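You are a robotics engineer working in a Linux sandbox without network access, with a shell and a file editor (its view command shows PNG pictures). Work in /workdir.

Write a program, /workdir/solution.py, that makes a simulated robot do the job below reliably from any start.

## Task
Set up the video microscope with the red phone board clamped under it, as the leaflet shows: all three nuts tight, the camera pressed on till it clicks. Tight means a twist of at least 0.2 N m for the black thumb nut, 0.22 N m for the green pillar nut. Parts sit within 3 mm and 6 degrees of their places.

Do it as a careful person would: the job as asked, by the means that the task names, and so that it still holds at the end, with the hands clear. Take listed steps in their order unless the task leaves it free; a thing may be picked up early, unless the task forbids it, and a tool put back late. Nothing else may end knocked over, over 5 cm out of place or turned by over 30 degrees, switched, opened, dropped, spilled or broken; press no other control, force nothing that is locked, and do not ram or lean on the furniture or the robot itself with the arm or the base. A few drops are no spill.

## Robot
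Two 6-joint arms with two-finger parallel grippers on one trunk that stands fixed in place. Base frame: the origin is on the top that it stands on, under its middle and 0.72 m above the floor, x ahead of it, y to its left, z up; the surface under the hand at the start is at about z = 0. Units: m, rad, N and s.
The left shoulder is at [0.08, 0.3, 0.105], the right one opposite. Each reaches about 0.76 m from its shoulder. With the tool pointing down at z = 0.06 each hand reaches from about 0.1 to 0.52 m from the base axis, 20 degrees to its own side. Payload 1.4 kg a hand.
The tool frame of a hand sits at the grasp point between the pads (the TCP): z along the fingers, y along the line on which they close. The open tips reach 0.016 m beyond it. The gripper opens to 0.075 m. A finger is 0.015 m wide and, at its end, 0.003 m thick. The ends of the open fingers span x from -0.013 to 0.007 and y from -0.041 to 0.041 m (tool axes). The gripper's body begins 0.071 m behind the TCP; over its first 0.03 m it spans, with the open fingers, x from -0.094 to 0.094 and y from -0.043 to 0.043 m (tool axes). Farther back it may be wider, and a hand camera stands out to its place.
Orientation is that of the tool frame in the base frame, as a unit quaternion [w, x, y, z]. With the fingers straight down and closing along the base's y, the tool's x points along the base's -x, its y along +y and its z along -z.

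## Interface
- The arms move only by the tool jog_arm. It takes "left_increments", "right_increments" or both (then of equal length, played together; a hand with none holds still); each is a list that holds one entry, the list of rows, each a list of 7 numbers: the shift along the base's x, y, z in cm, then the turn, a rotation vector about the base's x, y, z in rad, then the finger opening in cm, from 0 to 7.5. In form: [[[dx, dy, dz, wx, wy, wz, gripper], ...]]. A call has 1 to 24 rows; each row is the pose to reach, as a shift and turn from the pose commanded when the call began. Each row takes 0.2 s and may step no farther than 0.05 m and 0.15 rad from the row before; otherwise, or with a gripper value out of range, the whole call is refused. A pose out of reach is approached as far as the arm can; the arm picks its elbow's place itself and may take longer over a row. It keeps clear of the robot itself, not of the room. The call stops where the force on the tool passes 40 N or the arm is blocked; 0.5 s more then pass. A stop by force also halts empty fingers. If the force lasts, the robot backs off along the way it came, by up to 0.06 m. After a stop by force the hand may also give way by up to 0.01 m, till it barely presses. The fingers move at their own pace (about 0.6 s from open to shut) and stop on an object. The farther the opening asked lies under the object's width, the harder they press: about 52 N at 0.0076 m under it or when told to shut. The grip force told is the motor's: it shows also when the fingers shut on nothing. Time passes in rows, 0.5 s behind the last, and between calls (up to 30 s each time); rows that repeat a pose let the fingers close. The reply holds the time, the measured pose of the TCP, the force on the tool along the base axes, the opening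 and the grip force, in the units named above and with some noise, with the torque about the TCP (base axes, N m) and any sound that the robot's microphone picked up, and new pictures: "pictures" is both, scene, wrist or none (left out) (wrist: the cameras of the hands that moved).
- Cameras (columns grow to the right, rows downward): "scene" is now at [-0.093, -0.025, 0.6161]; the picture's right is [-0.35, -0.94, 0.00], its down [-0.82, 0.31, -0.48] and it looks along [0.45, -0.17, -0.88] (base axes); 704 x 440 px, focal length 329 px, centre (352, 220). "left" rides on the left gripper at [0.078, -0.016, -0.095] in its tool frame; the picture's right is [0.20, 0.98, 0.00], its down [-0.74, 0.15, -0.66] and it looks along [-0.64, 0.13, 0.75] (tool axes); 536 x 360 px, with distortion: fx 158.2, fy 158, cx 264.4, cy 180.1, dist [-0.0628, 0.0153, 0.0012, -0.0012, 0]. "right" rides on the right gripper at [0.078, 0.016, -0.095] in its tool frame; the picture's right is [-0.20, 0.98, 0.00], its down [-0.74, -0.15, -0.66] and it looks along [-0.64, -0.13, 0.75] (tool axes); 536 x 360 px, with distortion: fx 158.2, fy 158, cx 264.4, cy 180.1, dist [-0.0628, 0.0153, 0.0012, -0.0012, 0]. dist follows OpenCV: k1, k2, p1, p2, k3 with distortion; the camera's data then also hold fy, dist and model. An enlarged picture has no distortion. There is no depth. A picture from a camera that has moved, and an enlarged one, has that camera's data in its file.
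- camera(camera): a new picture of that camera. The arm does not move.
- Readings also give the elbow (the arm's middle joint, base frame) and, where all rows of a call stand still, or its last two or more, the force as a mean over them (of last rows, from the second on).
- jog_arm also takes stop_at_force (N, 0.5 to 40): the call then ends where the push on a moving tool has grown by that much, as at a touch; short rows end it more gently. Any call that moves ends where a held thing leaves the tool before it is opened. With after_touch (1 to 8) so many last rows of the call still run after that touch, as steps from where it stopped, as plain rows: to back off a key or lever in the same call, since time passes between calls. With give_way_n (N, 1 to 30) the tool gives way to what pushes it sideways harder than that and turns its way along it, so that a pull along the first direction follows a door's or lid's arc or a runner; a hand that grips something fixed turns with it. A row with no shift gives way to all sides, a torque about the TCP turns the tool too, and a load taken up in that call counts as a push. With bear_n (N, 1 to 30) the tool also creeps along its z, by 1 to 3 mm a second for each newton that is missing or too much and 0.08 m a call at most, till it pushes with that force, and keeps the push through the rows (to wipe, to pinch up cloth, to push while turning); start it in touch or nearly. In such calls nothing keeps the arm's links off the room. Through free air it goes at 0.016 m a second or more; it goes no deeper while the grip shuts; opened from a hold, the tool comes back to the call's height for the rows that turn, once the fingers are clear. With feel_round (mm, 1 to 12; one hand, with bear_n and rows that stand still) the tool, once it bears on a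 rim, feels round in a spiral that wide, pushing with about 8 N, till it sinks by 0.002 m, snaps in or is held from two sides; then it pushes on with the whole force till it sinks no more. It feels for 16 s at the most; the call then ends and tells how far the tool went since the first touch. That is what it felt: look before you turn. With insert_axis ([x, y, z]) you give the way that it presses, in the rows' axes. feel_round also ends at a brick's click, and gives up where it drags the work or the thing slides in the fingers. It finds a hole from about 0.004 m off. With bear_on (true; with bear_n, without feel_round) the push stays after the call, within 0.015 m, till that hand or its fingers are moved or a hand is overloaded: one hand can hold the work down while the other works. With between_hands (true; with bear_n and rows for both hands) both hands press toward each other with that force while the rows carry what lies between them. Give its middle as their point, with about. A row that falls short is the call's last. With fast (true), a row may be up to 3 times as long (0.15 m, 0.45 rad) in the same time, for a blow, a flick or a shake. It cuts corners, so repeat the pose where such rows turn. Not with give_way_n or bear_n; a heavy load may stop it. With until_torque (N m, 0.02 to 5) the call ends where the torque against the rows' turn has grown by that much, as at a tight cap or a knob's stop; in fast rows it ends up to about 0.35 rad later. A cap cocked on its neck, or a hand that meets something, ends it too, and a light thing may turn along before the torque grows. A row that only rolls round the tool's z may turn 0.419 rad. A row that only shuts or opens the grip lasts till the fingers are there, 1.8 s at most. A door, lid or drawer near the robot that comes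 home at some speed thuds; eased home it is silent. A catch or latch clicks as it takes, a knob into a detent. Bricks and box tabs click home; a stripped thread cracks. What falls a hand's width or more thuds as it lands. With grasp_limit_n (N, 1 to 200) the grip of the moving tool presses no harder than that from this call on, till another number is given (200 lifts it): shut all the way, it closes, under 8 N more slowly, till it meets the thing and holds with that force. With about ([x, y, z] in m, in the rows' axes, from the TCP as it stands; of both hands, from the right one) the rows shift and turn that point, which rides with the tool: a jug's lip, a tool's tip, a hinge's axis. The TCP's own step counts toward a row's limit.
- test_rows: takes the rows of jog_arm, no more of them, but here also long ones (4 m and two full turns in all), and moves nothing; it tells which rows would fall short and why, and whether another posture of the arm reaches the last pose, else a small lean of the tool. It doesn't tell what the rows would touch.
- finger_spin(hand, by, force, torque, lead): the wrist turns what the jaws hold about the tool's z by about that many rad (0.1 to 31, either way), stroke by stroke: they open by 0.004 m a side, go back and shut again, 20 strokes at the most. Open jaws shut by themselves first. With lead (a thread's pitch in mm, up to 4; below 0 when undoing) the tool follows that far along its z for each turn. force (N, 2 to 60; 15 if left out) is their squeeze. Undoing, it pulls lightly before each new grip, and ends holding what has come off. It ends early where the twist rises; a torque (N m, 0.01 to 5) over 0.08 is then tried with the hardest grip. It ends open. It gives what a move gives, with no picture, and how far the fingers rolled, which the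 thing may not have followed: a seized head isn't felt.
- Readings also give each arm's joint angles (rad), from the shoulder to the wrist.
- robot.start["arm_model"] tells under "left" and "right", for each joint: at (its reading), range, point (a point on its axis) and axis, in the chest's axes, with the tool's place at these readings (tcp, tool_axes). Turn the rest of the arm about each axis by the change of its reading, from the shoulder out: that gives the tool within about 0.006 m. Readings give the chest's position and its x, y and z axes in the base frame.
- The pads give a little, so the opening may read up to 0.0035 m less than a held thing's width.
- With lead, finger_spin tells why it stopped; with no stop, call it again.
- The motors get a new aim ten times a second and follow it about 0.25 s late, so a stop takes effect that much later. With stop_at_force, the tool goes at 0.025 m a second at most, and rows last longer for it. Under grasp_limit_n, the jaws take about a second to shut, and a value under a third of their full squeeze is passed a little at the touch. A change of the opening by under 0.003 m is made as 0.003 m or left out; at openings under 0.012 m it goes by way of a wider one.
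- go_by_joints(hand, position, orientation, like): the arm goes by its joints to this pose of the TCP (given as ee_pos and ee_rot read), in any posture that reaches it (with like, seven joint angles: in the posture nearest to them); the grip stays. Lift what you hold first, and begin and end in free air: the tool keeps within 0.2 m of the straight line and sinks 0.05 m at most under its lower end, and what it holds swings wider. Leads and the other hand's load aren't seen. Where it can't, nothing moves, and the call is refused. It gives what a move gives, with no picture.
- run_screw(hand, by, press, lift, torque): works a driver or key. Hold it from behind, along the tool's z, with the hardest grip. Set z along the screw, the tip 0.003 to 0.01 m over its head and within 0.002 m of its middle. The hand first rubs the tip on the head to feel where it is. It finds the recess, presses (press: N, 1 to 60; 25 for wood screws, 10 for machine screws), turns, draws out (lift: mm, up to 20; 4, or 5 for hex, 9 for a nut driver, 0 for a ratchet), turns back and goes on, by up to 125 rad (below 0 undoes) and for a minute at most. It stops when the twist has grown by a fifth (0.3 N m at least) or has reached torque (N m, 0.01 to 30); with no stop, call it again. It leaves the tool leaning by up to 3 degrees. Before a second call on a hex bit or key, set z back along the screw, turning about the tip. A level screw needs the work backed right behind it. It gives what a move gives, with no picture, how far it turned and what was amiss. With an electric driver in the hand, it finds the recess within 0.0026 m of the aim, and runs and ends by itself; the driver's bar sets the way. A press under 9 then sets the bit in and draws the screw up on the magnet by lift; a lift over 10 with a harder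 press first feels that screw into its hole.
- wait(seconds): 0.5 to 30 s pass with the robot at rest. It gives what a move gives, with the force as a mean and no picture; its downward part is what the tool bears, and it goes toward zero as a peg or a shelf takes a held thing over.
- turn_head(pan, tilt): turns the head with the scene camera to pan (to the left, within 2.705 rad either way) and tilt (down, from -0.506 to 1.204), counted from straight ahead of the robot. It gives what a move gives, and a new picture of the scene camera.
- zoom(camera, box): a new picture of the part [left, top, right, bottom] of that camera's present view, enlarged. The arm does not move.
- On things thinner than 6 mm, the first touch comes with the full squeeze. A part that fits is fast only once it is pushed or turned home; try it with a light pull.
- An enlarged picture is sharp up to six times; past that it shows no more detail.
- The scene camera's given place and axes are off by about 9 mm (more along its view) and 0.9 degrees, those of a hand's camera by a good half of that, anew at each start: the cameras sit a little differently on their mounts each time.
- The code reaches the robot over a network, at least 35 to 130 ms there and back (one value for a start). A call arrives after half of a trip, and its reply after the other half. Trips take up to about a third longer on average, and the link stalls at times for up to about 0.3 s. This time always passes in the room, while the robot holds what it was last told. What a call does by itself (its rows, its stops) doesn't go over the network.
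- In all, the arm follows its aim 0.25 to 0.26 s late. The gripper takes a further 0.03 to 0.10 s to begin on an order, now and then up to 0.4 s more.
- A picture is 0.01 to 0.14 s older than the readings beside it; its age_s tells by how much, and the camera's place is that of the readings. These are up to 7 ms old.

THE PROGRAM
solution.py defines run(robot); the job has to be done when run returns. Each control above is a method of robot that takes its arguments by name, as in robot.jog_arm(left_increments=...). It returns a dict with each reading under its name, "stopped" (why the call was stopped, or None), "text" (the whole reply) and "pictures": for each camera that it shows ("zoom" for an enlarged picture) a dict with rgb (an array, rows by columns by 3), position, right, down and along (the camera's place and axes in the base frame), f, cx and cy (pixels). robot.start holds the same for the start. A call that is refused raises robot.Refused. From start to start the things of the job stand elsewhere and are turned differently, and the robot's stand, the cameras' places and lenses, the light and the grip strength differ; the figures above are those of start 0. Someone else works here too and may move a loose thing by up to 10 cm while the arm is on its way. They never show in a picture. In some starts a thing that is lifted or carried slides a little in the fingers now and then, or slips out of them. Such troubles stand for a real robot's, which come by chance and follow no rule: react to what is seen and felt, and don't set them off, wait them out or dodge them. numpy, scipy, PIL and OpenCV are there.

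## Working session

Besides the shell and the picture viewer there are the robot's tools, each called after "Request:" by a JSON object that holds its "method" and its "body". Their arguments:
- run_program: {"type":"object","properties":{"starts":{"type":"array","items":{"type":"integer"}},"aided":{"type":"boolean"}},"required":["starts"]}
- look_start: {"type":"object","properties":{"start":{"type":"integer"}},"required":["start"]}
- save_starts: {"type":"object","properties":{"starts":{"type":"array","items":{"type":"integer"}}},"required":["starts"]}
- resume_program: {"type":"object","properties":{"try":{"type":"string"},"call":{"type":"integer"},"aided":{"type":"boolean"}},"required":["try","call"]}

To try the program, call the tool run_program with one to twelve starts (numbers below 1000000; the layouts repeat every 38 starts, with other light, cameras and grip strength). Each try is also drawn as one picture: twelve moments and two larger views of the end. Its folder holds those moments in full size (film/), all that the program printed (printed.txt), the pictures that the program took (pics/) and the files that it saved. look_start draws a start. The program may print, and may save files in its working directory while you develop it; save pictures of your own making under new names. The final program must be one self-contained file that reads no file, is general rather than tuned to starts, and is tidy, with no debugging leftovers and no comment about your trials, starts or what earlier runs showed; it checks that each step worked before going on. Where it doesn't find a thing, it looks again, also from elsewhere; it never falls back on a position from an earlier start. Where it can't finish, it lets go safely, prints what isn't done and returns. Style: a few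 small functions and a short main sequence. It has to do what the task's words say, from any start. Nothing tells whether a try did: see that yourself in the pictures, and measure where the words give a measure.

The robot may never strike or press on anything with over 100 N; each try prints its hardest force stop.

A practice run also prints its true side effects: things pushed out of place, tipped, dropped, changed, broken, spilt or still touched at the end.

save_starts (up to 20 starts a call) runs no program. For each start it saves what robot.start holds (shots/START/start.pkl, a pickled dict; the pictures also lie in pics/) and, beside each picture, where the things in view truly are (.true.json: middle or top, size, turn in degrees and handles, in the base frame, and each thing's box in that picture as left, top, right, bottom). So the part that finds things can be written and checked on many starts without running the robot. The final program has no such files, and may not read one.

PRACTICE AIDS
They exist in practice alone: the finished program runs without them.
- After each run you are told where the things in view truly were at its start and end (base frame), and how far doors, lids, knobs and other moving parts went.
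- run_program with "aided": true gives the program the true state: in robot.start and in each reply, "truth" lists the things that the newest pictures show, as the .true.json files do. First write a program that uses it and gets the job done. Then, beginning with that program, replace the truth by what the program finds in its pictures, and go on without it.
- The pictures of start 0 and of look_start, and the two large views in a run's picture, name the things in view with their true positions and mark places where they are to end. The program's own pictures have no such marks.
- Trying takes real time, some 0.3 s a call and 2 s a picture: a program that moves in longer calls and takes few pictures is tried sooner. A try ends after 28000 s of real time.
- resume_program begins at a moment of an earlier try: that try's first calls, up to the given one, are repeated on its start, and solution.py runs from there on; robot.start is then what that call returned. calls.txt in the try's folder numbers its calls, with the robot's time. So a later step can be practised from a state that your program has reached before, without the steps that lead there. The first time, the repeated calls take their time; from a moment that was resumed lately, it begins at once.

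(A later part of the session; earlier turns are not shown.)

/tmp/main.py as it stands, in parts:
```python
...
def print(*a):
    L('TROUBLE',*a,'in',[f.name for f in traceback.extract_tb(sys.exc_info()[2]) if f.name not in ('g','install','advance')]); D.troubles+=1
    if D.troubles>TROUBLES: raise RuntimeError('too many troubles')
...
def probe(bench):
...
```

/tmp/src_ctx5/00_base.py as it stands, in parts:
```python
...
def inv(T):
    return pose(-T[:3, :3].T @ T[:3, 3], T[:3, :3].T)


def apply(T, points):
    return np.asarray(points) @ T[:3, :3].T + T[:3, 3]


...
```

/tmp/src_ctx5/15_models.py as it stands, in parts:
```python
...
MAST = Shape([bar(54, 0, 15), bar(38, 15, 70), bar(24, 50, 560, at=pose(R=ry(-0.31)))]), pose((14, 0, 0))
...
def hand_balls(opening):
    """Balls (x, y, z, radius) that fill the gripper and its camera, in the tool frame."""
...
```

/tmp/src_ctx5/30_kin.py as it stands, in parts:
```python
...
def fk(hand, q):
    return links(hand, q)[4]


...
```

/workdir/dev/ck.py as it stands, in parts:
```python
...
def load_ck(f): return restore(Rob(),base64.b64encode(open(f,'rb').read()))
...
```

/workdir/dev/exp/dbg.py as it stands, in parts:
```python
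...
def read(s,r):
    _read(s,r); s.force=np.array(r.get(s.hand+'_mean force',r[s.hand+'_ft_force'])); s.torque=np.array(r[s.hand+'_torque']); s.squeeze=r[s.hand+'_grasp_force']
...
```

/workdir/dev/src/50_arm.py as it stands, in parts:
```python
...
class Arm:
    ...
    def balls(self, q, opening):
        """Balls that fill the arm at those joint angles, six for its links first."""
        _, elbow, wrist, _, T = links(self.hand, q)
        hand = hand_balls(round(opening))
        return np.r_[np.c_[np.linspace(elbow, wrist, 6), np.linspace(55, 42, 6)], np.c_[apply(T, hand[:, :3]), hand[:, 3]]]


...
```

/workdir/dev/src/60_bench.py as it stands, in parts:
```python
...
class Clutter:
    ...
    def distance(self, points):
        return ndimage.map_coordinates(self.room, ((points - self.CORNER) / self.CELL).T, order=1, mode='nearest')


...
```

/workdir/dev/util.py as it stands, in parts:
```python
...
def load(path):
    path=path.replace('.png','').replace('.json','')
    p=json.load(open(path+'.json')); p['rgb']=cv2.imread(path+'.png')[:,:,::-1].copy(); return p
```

```bash
cd /workdir; python3 dev/sum.py | cut -c1-330; cat > /tmp/b.py <<'EOF'
import glob,re,collections,numpy as np
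R=collections.defaultdict(list)
for f in glob.glob('/workdir/runs/037_start*/dbg.txt'):
    for l in open(f):
        if 'TRIAL' in l:
            w=l.split('TRIAL')[1].split(); R[w[0],' '.join(w[1:4]),w[4]].append(float(w[5]))
for part in ('cradle','clamp','thumb'):
    print(part,np.histogram(np.concatenate([v for k,v in R.items() if k[0]==part] or [[]]),np.arange(-9,4))[0])
    for v in dict.fromkeys(k[1] for k in R): print('  %-10s'%v,*[f"{m}: {sum(h<-2.5 for h in R[part,v,m])}/{len(R[part,v,m])}" for m in ('0.8','1.0','1.5','2.0','2.5') if R.get((part,v,m))])
EOF
python3 /tmp/b.py
```

```text
037_start11 MISSING ['right thumb nut'] STAND [275.  10.] -1 
  cradl@184 l0t-10 far#36l(-12.7 3.5 -2.6 ) ok 
  clamp@292 l0t0 far#64l(-14.4 13.9 -5.6 ) !295 the left gold clamp is not where it was in [fetch] 
  clamp@296 l0t20 far#107s(-2.7 0.1 2.6 ) BAD (-1.8 -0.0 0.7) TRUE [22. 30.] 
  clamp@446 l0t20 far#150s(-3.2 -0.4 2.6 ) BAD (-2.3 -0.1 1.1) TRUE [22. 30.] 
  clamp@592 l0t20 moved:MOVED far#175s(-0.2 6.3 0.1 ) far#182s(-0.3 4.7 -0.1 ) far#189s(0.1 4.4 -0.2 ) !755 no way in in [deliver, lower]  |clamp l1t30 
  thumb@909 l0t30 !1030 no way in in [deliver, lower] 
  thumb@1040 l0t0 far#291s(0.1 3.5 1.4 ) FAILED RuntimeError: enough
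037_start12 MISSING ['right gold clamp'] STAND [276.  15.] 0 !186 no hand can take the teal cradle as it lies in [choose, choose] FAILED <run_path>.Trouble: the teal cradle could not be put in its place
037_start13 MISSING ['washer'] STAND [274. -88.] 0 
  cradl@185 l0t20 ok (0.2 -0.3 1.5)  |clamp l0t10 
  thumb@452 l0t0 FAILED RuntimeError: enough
037_start14 MISSING ['focus arm', 'monitor'] STAND [275. -87.] 0  |cradl r0t0  |clamp r0t10 
  thumb@434 l0t30 FAILED RuntimeError: enough
037_start15 MISSING ['right gold clamp', 'right thumb nut'] STAND [279.   9.] -1 
  cradl@185 l0t0 ok !295 no hand can take the left gold clamp as it lies in [choose, choose] SKIP left gold clamp 
  thumb@295 l0t30 !418 no way in in [deliver, lower] moved:MOVED 
  thumb@428 l0t0 FAILED RuntimeError: enough
037_start16 STAND [275. 116.] 0  |cradl l0t0  |clamp l0t0 
  thumb@430 l0t30 FAILED RuntimeError: enough
037_start17 STAND [275. -86.] 0  |cradl r0t10  |clamp r0t0 
  thumb@434 l0t30 !525 no way in in [deliver, lower] 
  thumb@535 l0t0 FAILED RuntimeError: enough
037_start18 STAND [279. -89.] -1  |cradl r0t0  |clamp l0t0 
  thumb@440 l0t30 !476 no way in in [deliver, lower] 
  thumb@486 l0t0 FAILED RuntimeError: enough
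037_start19 STAND [278. 111.] 0  |cradl l0t0  |clamp l0t0 
  thumb@438 l0t30 moved:thumb !612 the left thumb nut slipped out of the fingers in [deliver, lower, settle, settle, send] far#151s(-4.9 -6.0 -4.5 ) BAD (-3.8 -4.5 -3.5) TRUE [36. 51.] 
  thumb@616 l0t0 moved:MOVED FAILED RuntimeError: enough
cradle [ 0  0  0  1 42 42 34 33  8  0  0  0]
  none 0 5   1.0: 1/8 2.0: 0/8
  ros 3 3    1.0: 8/8 2.0: 6/8
  ros 5 3    1.0: 7/8 2.0: 6/8
  ros 3 1    1.0: 5/8 2.0: 1/8
  spi 4 3    1.0: 7/8 2.0: 5/8
  out 4 2    1.0: 3/8 2.0: 4/8
  dab 3 6    1.0: 5/8 2.0: 5/8
  ros 5 6    1.0: 7/8 2.0: 7/8
  zig 5 3    1.0: 7/8 2.0: 6/8
  jnt 10 3   1.0: 7/8 2.0: 4/8
clamp [  0   3  22  54  54  27 101  32   1   6   0   0]
  none 0 5   0.8: 5/10 1.5: 4/10 2.5: 6/10
  ros 3 3    0.8: 9/10 1.5: 7/10 2.5: 5/10
  ros 5 3    0.8: 8/10 1.5: 8/10 2.5: 6/10
  ros 3 1    0.8: 5/10 1.5: 7/10 2.5: 5/10
  spi 4 3    0.8: 8/10 1.5: 9/10 2.5: 6/10
  out 4 2    0.8: 5/10 1.5: 3/10 2.5: 3/10
  dab 3 6    0.8: 7/10 1.5: 5/10 2.5: 3/10
  ros 5 6    0.8: 9/10 1.5: 10/10 2.5: 6/10
  zig 5 3    0.8: 10/10 1.5: 6/10 2.5: 4/10
  jnt 10 3   0.8: 7/10 1.5: 6/10 2.5: 5/10
thumb [  0   6  45  75 102  39  18   3   0   1  70  36]
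  none 0 5   0.8: 7/12 1.5: 12/19 2.5: 5/9
  ros 3 3    0.8: 7/12 1.5: 14/19 2.5: 5/9
  ros 5 3    0.8: 9/12 1.5: 13/19 2.5: 6/9
  ros 3 1    0.8: 10/12 1.5: 13/19 2.5: 5/9
  spi 4 3    0.8: 7/12 1.5: 13/19 2.5: 7/9
  out 4 2    0.8: 10/12 1.5: 16/19 2.5: 6/9
  dab 3 6    0.8: 9/12 1.5: 17/19 2.5: 5/9
  ros 5 6    0.8: 10/12 1.5: 12/19 2.5: 4/9
  zig 5 3    0.8: 8/12 1.5: 13/19 2.5: 3/8
  jnt 10 3   0.8: 11/12 1.5: 18/19 2.5: 5/8
```

```bash
cd /workdir; for s in 13 14 16 17 18 19; do echo "== $s"; awk '/===== left thumb/{f=1} f' runs/037_start$s/dbg.txt | grep -E 'TRIAL|BIAS|FIRST|SLID|=====' | awk '/TRIAL/{printf "%s/%s ",$9,$10; next} /FIRST/{printf "F%s ",$8; next} /BIAS/{sub(/.*\[/,""); printf "B[%s\n",$0; next} /SLID/{printf "\n S%s %s %s %s ",$4,$5,$6,$9; next} {printf "PLAN %s ",$11}' | cut -c1-170; echo; done
```

```text
== 13
PLAN 0 F-5.0 B[ 0.52 -0.03  6.12]
-2.4/0.8 -5.0/0.4 -4.7/0.7 -5.0/0.2 -4.9/0.1 -4.8/0.4 -4.7/0.5 3.0/1.3 2.7/1.5 -4.6/0.6 
 S(0.0 0.1 -0.3 -1.7 F-3.8 B[-0.45 -0.76  7.54]
2.6/1.9 -4.1/0.7 -4.9/0.5 2.9/3.1 2.7/1.5 -4.9/0.7 -5.0/0.1 2.9/2.6 -5.1/1.0 -5.0/1.2 
 S(0.1 0.0 0.5 -1.5 F-5.4 B[-0.1  -0.08  5.75]
2.3/3.3 2.4/2.1 2.0/2.2 2.2/3.2 2.0/3.1 -5.0/1.0 2.8/4.9 2.7/3.3 2.1/1.9 2.1/2.2 
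 S(-0.2 0.1 0.1 -2.5 F-4.9 B[-0.17  0.56  5.95]
2.7/2.3 -4.8/0.4 2.8/2.0 2.6/3.0 2.9/2.6 2.9/1.7 -4.6/0.3 2.8/1.9 -4.8/0.5 -4.5/0.6 
 S(-0.0 0.1 0.3 -0.9 F-5.0 B[-0.54 -0.87  8.24]

== 14
PLAN 30 F1.6 F-2.5 F1.7 F-6.0 B[2.34 0.11 4.91]
1.1/0.7 1.6/3.4 -5.1/0.7 -3.9/0.4 -4.1/0.1 1.7/5.4 1.7/1.4 -6.5/0.3 -4.5/0.6 1.6/3.1 
 S(-0.0 -0.1 0.1 0.4 F1.8 F-4.7 B[ 2.13 -0.21  5.76]
1.6/1.7 1.4/3.2 1.6/4.0 -5.1/0.6 -6.4/0.6 -6.2/0.7 -5.5/0.9 1.5/4.5 1.5/4.0 -5.1/1.1 
 S(-0.2 0.1 0.3 0.3 F1.4 F-4.4 B[ 1.16 -0.19  6.91]
0.9/2.2 1.5/4.9 -3.1/0.6 1.3/5.0 -3.5/2.0 -2.9/0.7 1.0/0.9 1.2/2.7 1.4/5.2 1.3/5.1 
 S(0.4 -0.0 -0.4 0.3 F1.5 F-3.4 B[ 1.7  -0.14  6.97]
1.2/1.1 1.4/3.6 1.7/5.4 1.6/3.7 1.6/4.1 -4.4/0.9 -4.1/0.5 1.4/4.3 -6.5/1.1 -6.3/0.6 
 S(-0.3 -0.0 0.4 0.6 F1.3 F1.8 F1.3 F-6.4 B[3.05 0.51 4.71]

== 16
PLAN 30 F1.6 F1.6 F-4.0 B[0.76 2.01 7.16]
-4.0/1.4 -4.7/0.2 -4.5/0.9 -4.3/0.8 -4.1/1.5 -5.9/0.8 -4.3/0.7 -5.9/0.3 -5.5/4.4 -5.2/4.7 
 S(0.1 -0.1 -0.1 -0.6 F-7.1 B[-3.53 -1.09  3.98]
-6.8/3.4 -6.8/1.8 -7.0/2.0 -6.6/4.0 -6.3/1.6 -6.4/0.8 -6.4/3.3 -6.3/3.7 -6.0/4.5 -5.8/4.9 
 S(0.8 -0.2 0.5 -0.1 F-5.7 B[-2.94 -0.85  5.41]
-5.1/4.5 -5.2/3.7 -4.6/1.5 -4.3/0.9 -3.8/3.2 -3.5/3.0 -3.2/3.0 -3.0/2.2 -2.5/0.4 -1.8/2.1 
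 S(2.9 -0.3 2.6 1.6 F-5.3 B[-2.21 -1.96  5.93]
-5.1/3.3 -5.1/2.0 -4.9/1.7 -4.3/2.4 -4.5/2.2 -4.2/2.7 -4.2/3.2 -3.5/1.5 -3.2/1.7 -2.8/2.3 
 S(1.3 -0.1 2.3 0.9 F-5.5 B[-2.41 -2.51  5.76]

== 17
PLAN 30 F1.6 F1.7 F1.4 F1.4 F1.5 F1.4 F1.5 F-6.4 B[1.51 0.27 4.56]
-2.7/0.9 -3.0/0.9 1.3/5.0 -5.1/0.3 -3.4/1.0 1.3/2.0 -4.1/0.3 -6.5/0.4 -4.3/0.6 -4.5/0.6 
 S(-0.2 0.1 0.2 0.2 F1.7 F1.4 F1.1 F1.2 F1.0 F1.3 F1.1 F1.4 PLAN 0 F-3.6 B[ 0.57 -0.99  7.8 ]
1.8/1.5 1.9/2.1 1.9/2.4 1.8/1.2 1.6/1.2 -4.6/1.2 1.5/2.7 1.6/0.6 1.7/1.9 -5.8/0.8 
 S(-1.0 0.1 -0.1 -1.6 F-6.0 B[0.24 0.3  5.22]
1.4/2.0 1.9/2.9 -6.2/0.4 -3.1/0.6 1.7/2.2 -3.3/1.0 -3.1/1.4 1.5/1.6 1.1/1.4 -6.3/0.2 
 S(-0.5 -0.0 -0.2 -1.3 F-4.1 B[ 0.27 -0.46  7.3 ]
1.6/2.5 1.6/1.9 1.6/1.7 1.3/2.7 1.5/2.7 1.3/3.1 1.5/2.7 1.3/3.2 1.6/1.7 -6.0/0.7 
 S(-0.3 0.0 -0.1 -1.3 F1.4 F-6.3 B[ 0.26 -0.03  4.85]
-6.4/0.5 -6.2/0.1 1.4/2.8 1.2/2.7 -6.2/0.5 1.0/2.3 -6.3/0.1 -6.4/0.4 1.3/2.7 -6.1/0.5 
 S(-0.6 0.0 -0.0 -2.0 F-6.0 B[-0.03  0.47  4.96]

== 18
PLAN 30 F1.2 F1.1 F1.3 F1.0 F1.2 F1.6 F1.4 F1.4 PLAN 0 F-4.2 B[ 0.5  -0.41  7.82]
-3.2/0.5 1.9/2.2 -5.5/0.7 -5.2/0.9 2.3/2.1 -5.4/0.3 -5.8/0.3 -5.8/0.7 -4.7/1.8 -4.8/1.8 
 S(-0.2 -0.0 0.6 -1.7 F-5.7 B[-0.1   0.45  5.13]
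-5.5/0.6 -5.5/0.5 -5.5/0.8 -5.2/1.2 -4.8/0.8 -5.1/0.9 -4.7/0.9 -4.6/0.8 -4.3/1.0 -3.8/1.1 
 S(-1.2 -0.0 1.7 -1.1 F-5.7 B[-0.3   0.22  5.17]
-5.7/0.9 -5.7/0.6 -5.6/1.0 -5.4/1.1 -5.2/1.0 -5.0/0.8 -4.9/1.0 -4.7/1.2 -4.7/0.4 -4.3/1.6 
 S(-1.0 0.1 1.6 -1.5 F-5.9 B[-0.38  0.13  5.17]
-5.6/0.8 -6.0/0.4 -5.2/0.7 -5.1/0.8 -4.7/0.6 -4.7/0.8 -4.5/1.0 -4.2/1.1 -3.9/0.9 -3.9/1.5 
 S(-0.9 -0.0 1.9 -1.3 F-5.8 B[-0.1  -0.07  5.33]

== 19
PLAN 30 F1.8 F-5.8 B[0.12 1.28 5.1 ]
1.9/2.8 2.0/2.6 -5.9/0.1 -5.9/0.8 -6.0/0.6 -4.7/5.5 -4.4/5.4 -3.9/5.1 -3.5/3.9 -3.2/4.7 
 S(1.4 -0.1 1.5 -0.3 F-5.3 B[-2.85 -1.08  5.89]
-5.1/3.4 -4.7/2.4 -4.5/3.3 -4.3/2.7 -4.0/2.4 -3.6/2.2 -3.4/1.8 -2.7/3.0 -2.4/3.1 -2.1/2.8 
 S(2.6 -0.3 2.6 0.6 F-4.9 B[-2.27 -2.42  6.2 ]
-4.4/4.0 -4.0/2.5 -3.3/2.3 -3.0/3.2 -2.6/2.4 -2.4/3.2 -2.0/2.7 -1.5/2.7 PLAN 0 F-6.0 B[-0.92  0.67  6.41]
-5.1/0.4 -5.4/0.8 -6.1/1.1 -5.3/1.0 -5.2/1.1 -7.1/0.7 -6.9/0.7 -7.5/1.1 -6.2/0.3 -6.1/1.6 
 S(0.2 0.1 0.0 0.2 F-5.5 B[0.25 0.44 5.57]
-5.5/1.5 -5.8/1.9 -6.4/0.9 -5.9/0.9 -6.0/1.5 -7.5/1.9 -5.5/1.4 -7.2/1.9 -6.4/1.7 -7.4/3.3 
 S(0.0 0.1 0.1 -0.1 F-6.2 B[-0.08  0.36  5.48]
-6.4/2.3 -5.9/3.2 -6.4/2.6 -6.6/3.0 -5.8/2.8 -5.6/2.8 -6.3/2.4 -6.8/2.5 -5.9/2.4 -6.3/1.5 
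 S(0.7 0.0 0.2 -0.5 F-6.6 B[ 0.09 -0.72  5.89]
-5.7/1.7 -6.6/1.6 -6.4/1.6 -5.3/2.5 -5.7/2.1 -6.9/2.7 -6.8/1.8 -6.4/2.5 -7.5/2.4 -5.9/1.3 
 S(-0.0 0.1 -0.0 -0.1 F-5.2 B[-0.05  0.42  6.63]
```

```bash
cd /workdir; cat > /tmp/c.py <<'EOF'
exec(open('/workdir/dev/ck.py').read())
import collections
P=[p for f in glob.glob('/workdir/runs/037_start*/probe.pkl') for p in pickle.load(open(f,'rb'))]; print(len(P))
for p in P[:3]: print(p[2][:400])
print(collections.Counter(w for p in P for w in set(re.findall(r'(the arm would [a-z\' ]*|joint[a-z ]*)',p[2]))))
EOF
python3 /tmp/c.py
```

```text
1170
left hand would fall short: row 20, 21, 22, 23, 24 (row 20: the arm would meet the robot's body; short by 0.005 m and 0.0 rad; no clear posture reaches the last pose from here)
every row is in reach
left hand would fall short: row 19, 20, 21, 22, 23, 24 (row 19: the arm would meet the robot's body; short by 0.006 m and 0.0 rad; no clear posture reaches the last pose from here; it does with the tool turned by [0.105, 0.506, 0.0] rad about the base axes)
Counter({"the arm would meet the robot's body": 714, 'the arm would meet the other arm': 29, 'joint ': 13})
```

```bash
cd /workdir; cat > /tmp/c.py <<'EOF'
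exec(open('/workdir/dev/ck.py').read())
import collections
P=[p for f in glob.glob('/workdir/runs/037_start*/probe.pkl') for p in pickle.load(open(f,'rb'))]
b,_,_=load_ck(glob.glob('runs/037_start13/ck_0_*')[0]); A={a.hand:a for a in b.arms}
def room(hand,q,op,oq):
    arm=A[hand]; other=b.arms[arm is b.arms[0]]; balls=arm.balls(q,op)[6:]
    bodies=dict(foot=arm.bodies(q)[-1],upper=arm.bodies(q)[-2],mast=MAST,ofoot=other.bodies(oq)[-1],oup=other.bodies(oq)[-2],ofore=other.bodies(oq)[2],opalm=other.bodies(oq)[1])
    d={k:sh.distance(apply(inv(T),balls[:,:3]))-balls[:,3] for k,(sh,T) in bodies.items()}; k=min(d,key=lambda k:d[k].min()); i=d[k].argmin(); hb=hand_balls(round(op))[i]
    return d[k].min(),k,'finger' if hb[2]>-55 else 'cam' if hb[0]>80 else 'bar' if hb[0]>20 else 'palm' if hb[2]>-110 else 'motor',balls[i]
R=collections.defaultdict(list); N=collections.defaultdict(list)
for hand,qs,text,op,oq in P:
    m=re.search(r'\(row (\d+): the arm would meet[^;]*; short by ([\d.]+)',text)
    if m and int(m[1])>10:
        k=int(m[1])-1; s=float(m[2])*1000/4.5; q=qs[k]+(qs[k-1]-qs[k])*s
        r=room(hand,q,op,oq); R[r[1],r[2]].append((r[0],*r[3][:3],hand))
    elif 'every row' in text: r=room(hand,qs[-1],op,oq); N[r[1],r[2]].append(r[0])
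    elif m: r=room(hand,qs[int(m[1])-1],op,oq); R['early',r[1]].append((r[0],*r[3][:3],hand))
for k,v in sorted(R.items()): print(k,len(v),np.percentile([x[0] for x in v],[0,10,50,90,100]).round(),'| free',len(N[k]),np.percentile(N[k] or [0],[0,50,100]).round())
im=np.full((700,1500,3),255,'u1')
for (ob,what),v in R.items():
    for r,x,y,z,hand in v:
        c=(0,0,255) if r>12 else (0,160,255) if r>4 else (0,180,0) if r>-4 else (255,0,0)
        for u in ((int(500-y*1.0),int(400-x*1.5)),(int(1150+x*1.5),int(650-z*2.5))): cv2.putText(im,what[0],u,0,0.4,c,1)
cv2.imwrite('m.png',im)
EOF
python3 /tmp/c.py
```

```text
('early', 'foot') 15 [52. 56. 65. 80. 82.] | free 0 [0. 0. 0.]
('early', 'mast') 1 [56. 56. 56. 56. 56.] | free 0 [0. 0. 0.]
('early', 'oup') 1 [31. 31. 31. 31. 31.] | free 0 [0. 0. 0.]
('early', 'upper') 3 [69. 70. 74. 76. 76.] | free 0 [0. 0. 0.]
('foot', 'cam') 4 [-1. -1.  3. 12. 14.] | free 4 [-9. -7. -4.]
('foot', 'finger') 64 [-0.  5. 17. 22. 27.] | free 2 [-4. -2. -0.]
('foot', 'palm') 1 [8. 8. 8. 8. 8.] | free 0 [0. 0. 0.]
('mast', 'cam') 16 [-11.  -9.  -0.   3.   5.] | free 77 [-23.  -6.  -0.]
('mast', 'finger') 37 [-10.  -9.  -5.   1.   3.] | free 108 [-16.  -5.  -0.]
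('mast', 'palm') 7 [-11. -10.  -7.   1.   3.] | free 27 [-12.  -5.  -0.]
('ofoot', 'cam') 2 [-3. -3. -3. -2. -2.] | free 0 [0. 0. 0.]
('ofoot', 'finger') 3 [ 0.  2. 10. 15. 16.] | free 1 [-3. -3. -3.]
('ofoot', 'palm') 2 [ 7.  8. 13. 18. 19.] | free 0 [0. 0. 0.]
('oup', 'cam') 1 [-1. -1. -1. -1. -1.] | free 1 [-5. -5. -5.]
('oup', 'finger') 5 [-2. -1.  2.  7.  8.] | free 2 [-4. -3. -1.]
('oup', 'palm') 21 [-5. -2.  5. 10. 15.] | free 3 [-5. -3. -0.]
('upper', 'cam') 299 [-18.  -4.   3.   6.   8.] | free 184 [-29. -11.  -0.]
('upper', 'finger') 78 [-3. -1.  1.  8. 22.] | free 0 [0. 0. 0.]
('upper', 'palm') 183 [-7. -4. -0.  8. 25.] | free 5 [-5. -3. -0.]
```

```bash
cd /workdir; cat >> /tmp/c.py <<'EOF'
im=np.full((560,1100,3),255,'u1')
cv2.rectangle(im,(300-202,280-74),(300+202,280+74),(0,0,0),1); cv2.rectangle(im,(300-80,280-80),(300+80,280+80),(0,0,0),1)
for (ob,what),v in R.items():
    if ob in('foot','ofoot'):
        for r,x,y,z,hand in v:
            y-=300*np.sign(y); x-=60; c=(0,0,255) if r>12 else (0,160,255) if r>4 else (0,180,0)
            cv2.putText(im,what[0]+str(round(z)),(int(300-y*2)-4,int(280-x*2)+4),0,0.35,c,1)
for hand,qs,text,op,oq in P:
    m=re.search(r'\(row (\d+): the arm would meet',text)
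    if m:
        k=int(m[1])-1; r=room(hand,qs[k],op,oq)
        if r[0]>14 and (k<10 or r[1]=='upper'): print(hand[0],k,qs[k].round(2),fk(hand,qs[k])[:3,3].round(),round(r[0]),r[1],r[2])
cv2.imwrite('m.png',im[60:500,:620])
EOF
python3 /tmp/c.py | tail -n +19 | head -24
```

```text
('upper', 'palm') 183 [-7. -4. -0.  8. 25.] | free 5 [-5. -3. -0.]
l 17 [ 2.14 -0.37  2.53  1.09  0.7   1.73] [ 44. 461.  38.] 19 upper palm
l 8 [ 1.71 -0.33  2.12  1.31 -0.29 -1.45] [ 30. 487. 114.] 82 foot palm
l 8 [ 1.62 -0.33  2.19  1.33 -0.15 -1.93] [ 68. 490.  97.] 63 foot palm
l 16 [-1.09 -0.28  2.56  0.99 -0.32  1.17] [198. 231.  29.] 17 upper finger
r 8 [-1.64 -0.27  2.19  1.24  0.09  1.83] [  73. -507.   88.] 65 foot finger
l 16 [ 1.63 -0.35  2.55  0.98  0.3  -1.46] [142. 456.  39.] 23 upper finger
r 8 [-1.41 -0.29  2.16  1.3   0.09  1.86] [ 119. -496.  100.] 75 foot finger
r 13 [-1.88 -0.42  2.57  0.98 -0.69 -1.55] [  82. -467.   33.] 18 upper palm
r 8 [-1.56 -0.25  2.16  1.27  0.25  1.71] [  64. -504.   90.] 65 foot finger
l 8 [ 1.51 -0.26  2.19  1.25 -0.35 -1.7 ] [ 56. 499.  85.] 60 foot finger
r 8 [-1.33 -0.23  2.17  1.33  0.42  1.87] [  78. -494.   88.] 63 foot finger
l 8 [ 1.58 -0.28  2.19  1.27 -0.25 -1.75] [ 60. 495.  87.] 62 foot finger
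l 18 [ 1.04 -0.31  2.51  1.15 -0.77 -1.87] [ 56. 464.  40.] 22 upper palm
l 8 [-2.27 -0.41  2.17  1.32  0.1   1.03] [-26. 164. 115.] 52 foot palm
l 8 [ 1.72 -0.3   2.18  1.27  0.13 -1.47] [ 97. 494. 106.] 81 foot finger
r 16 [-1.36 -0.46  2.48  1.15 -0.14 -1.69] [  72. -451.   46.] 18 upper finger
r 8 [ 1.94  0.71  1.07  1.29  0.36 -1.76] [-18. 172. 100.] 31 oup cam
l 15 [ 1.16 -0.54  2.6   0.87 -0.46 -1.14] [ 89. 462.  29.] 15 upper palm
r 18 [-1.85 -0.48  2.49  1.09 -0.27 -1.39] [  21. -444.   45.] 17 upper finger
r 8 [ 1.27  0.26  1.6   1.45 -0.4  -1.97] [127.  12. 105.] 56 mast finger
l 17 [ 1.82 -0.29  2.44  1.12  0.21 -1.02] [ 97. 444.  50.] 25 upper finger
l 13 [ 2.05 -0.46  2.63  0.78  0.58  1.24] [ 33. 475.  18.] 23 upper palm
l 17 [ 1.49 -0.44  2.49  1.1  -0.01  1.42] [ 27. 448.  46.] 19 upper finger
```

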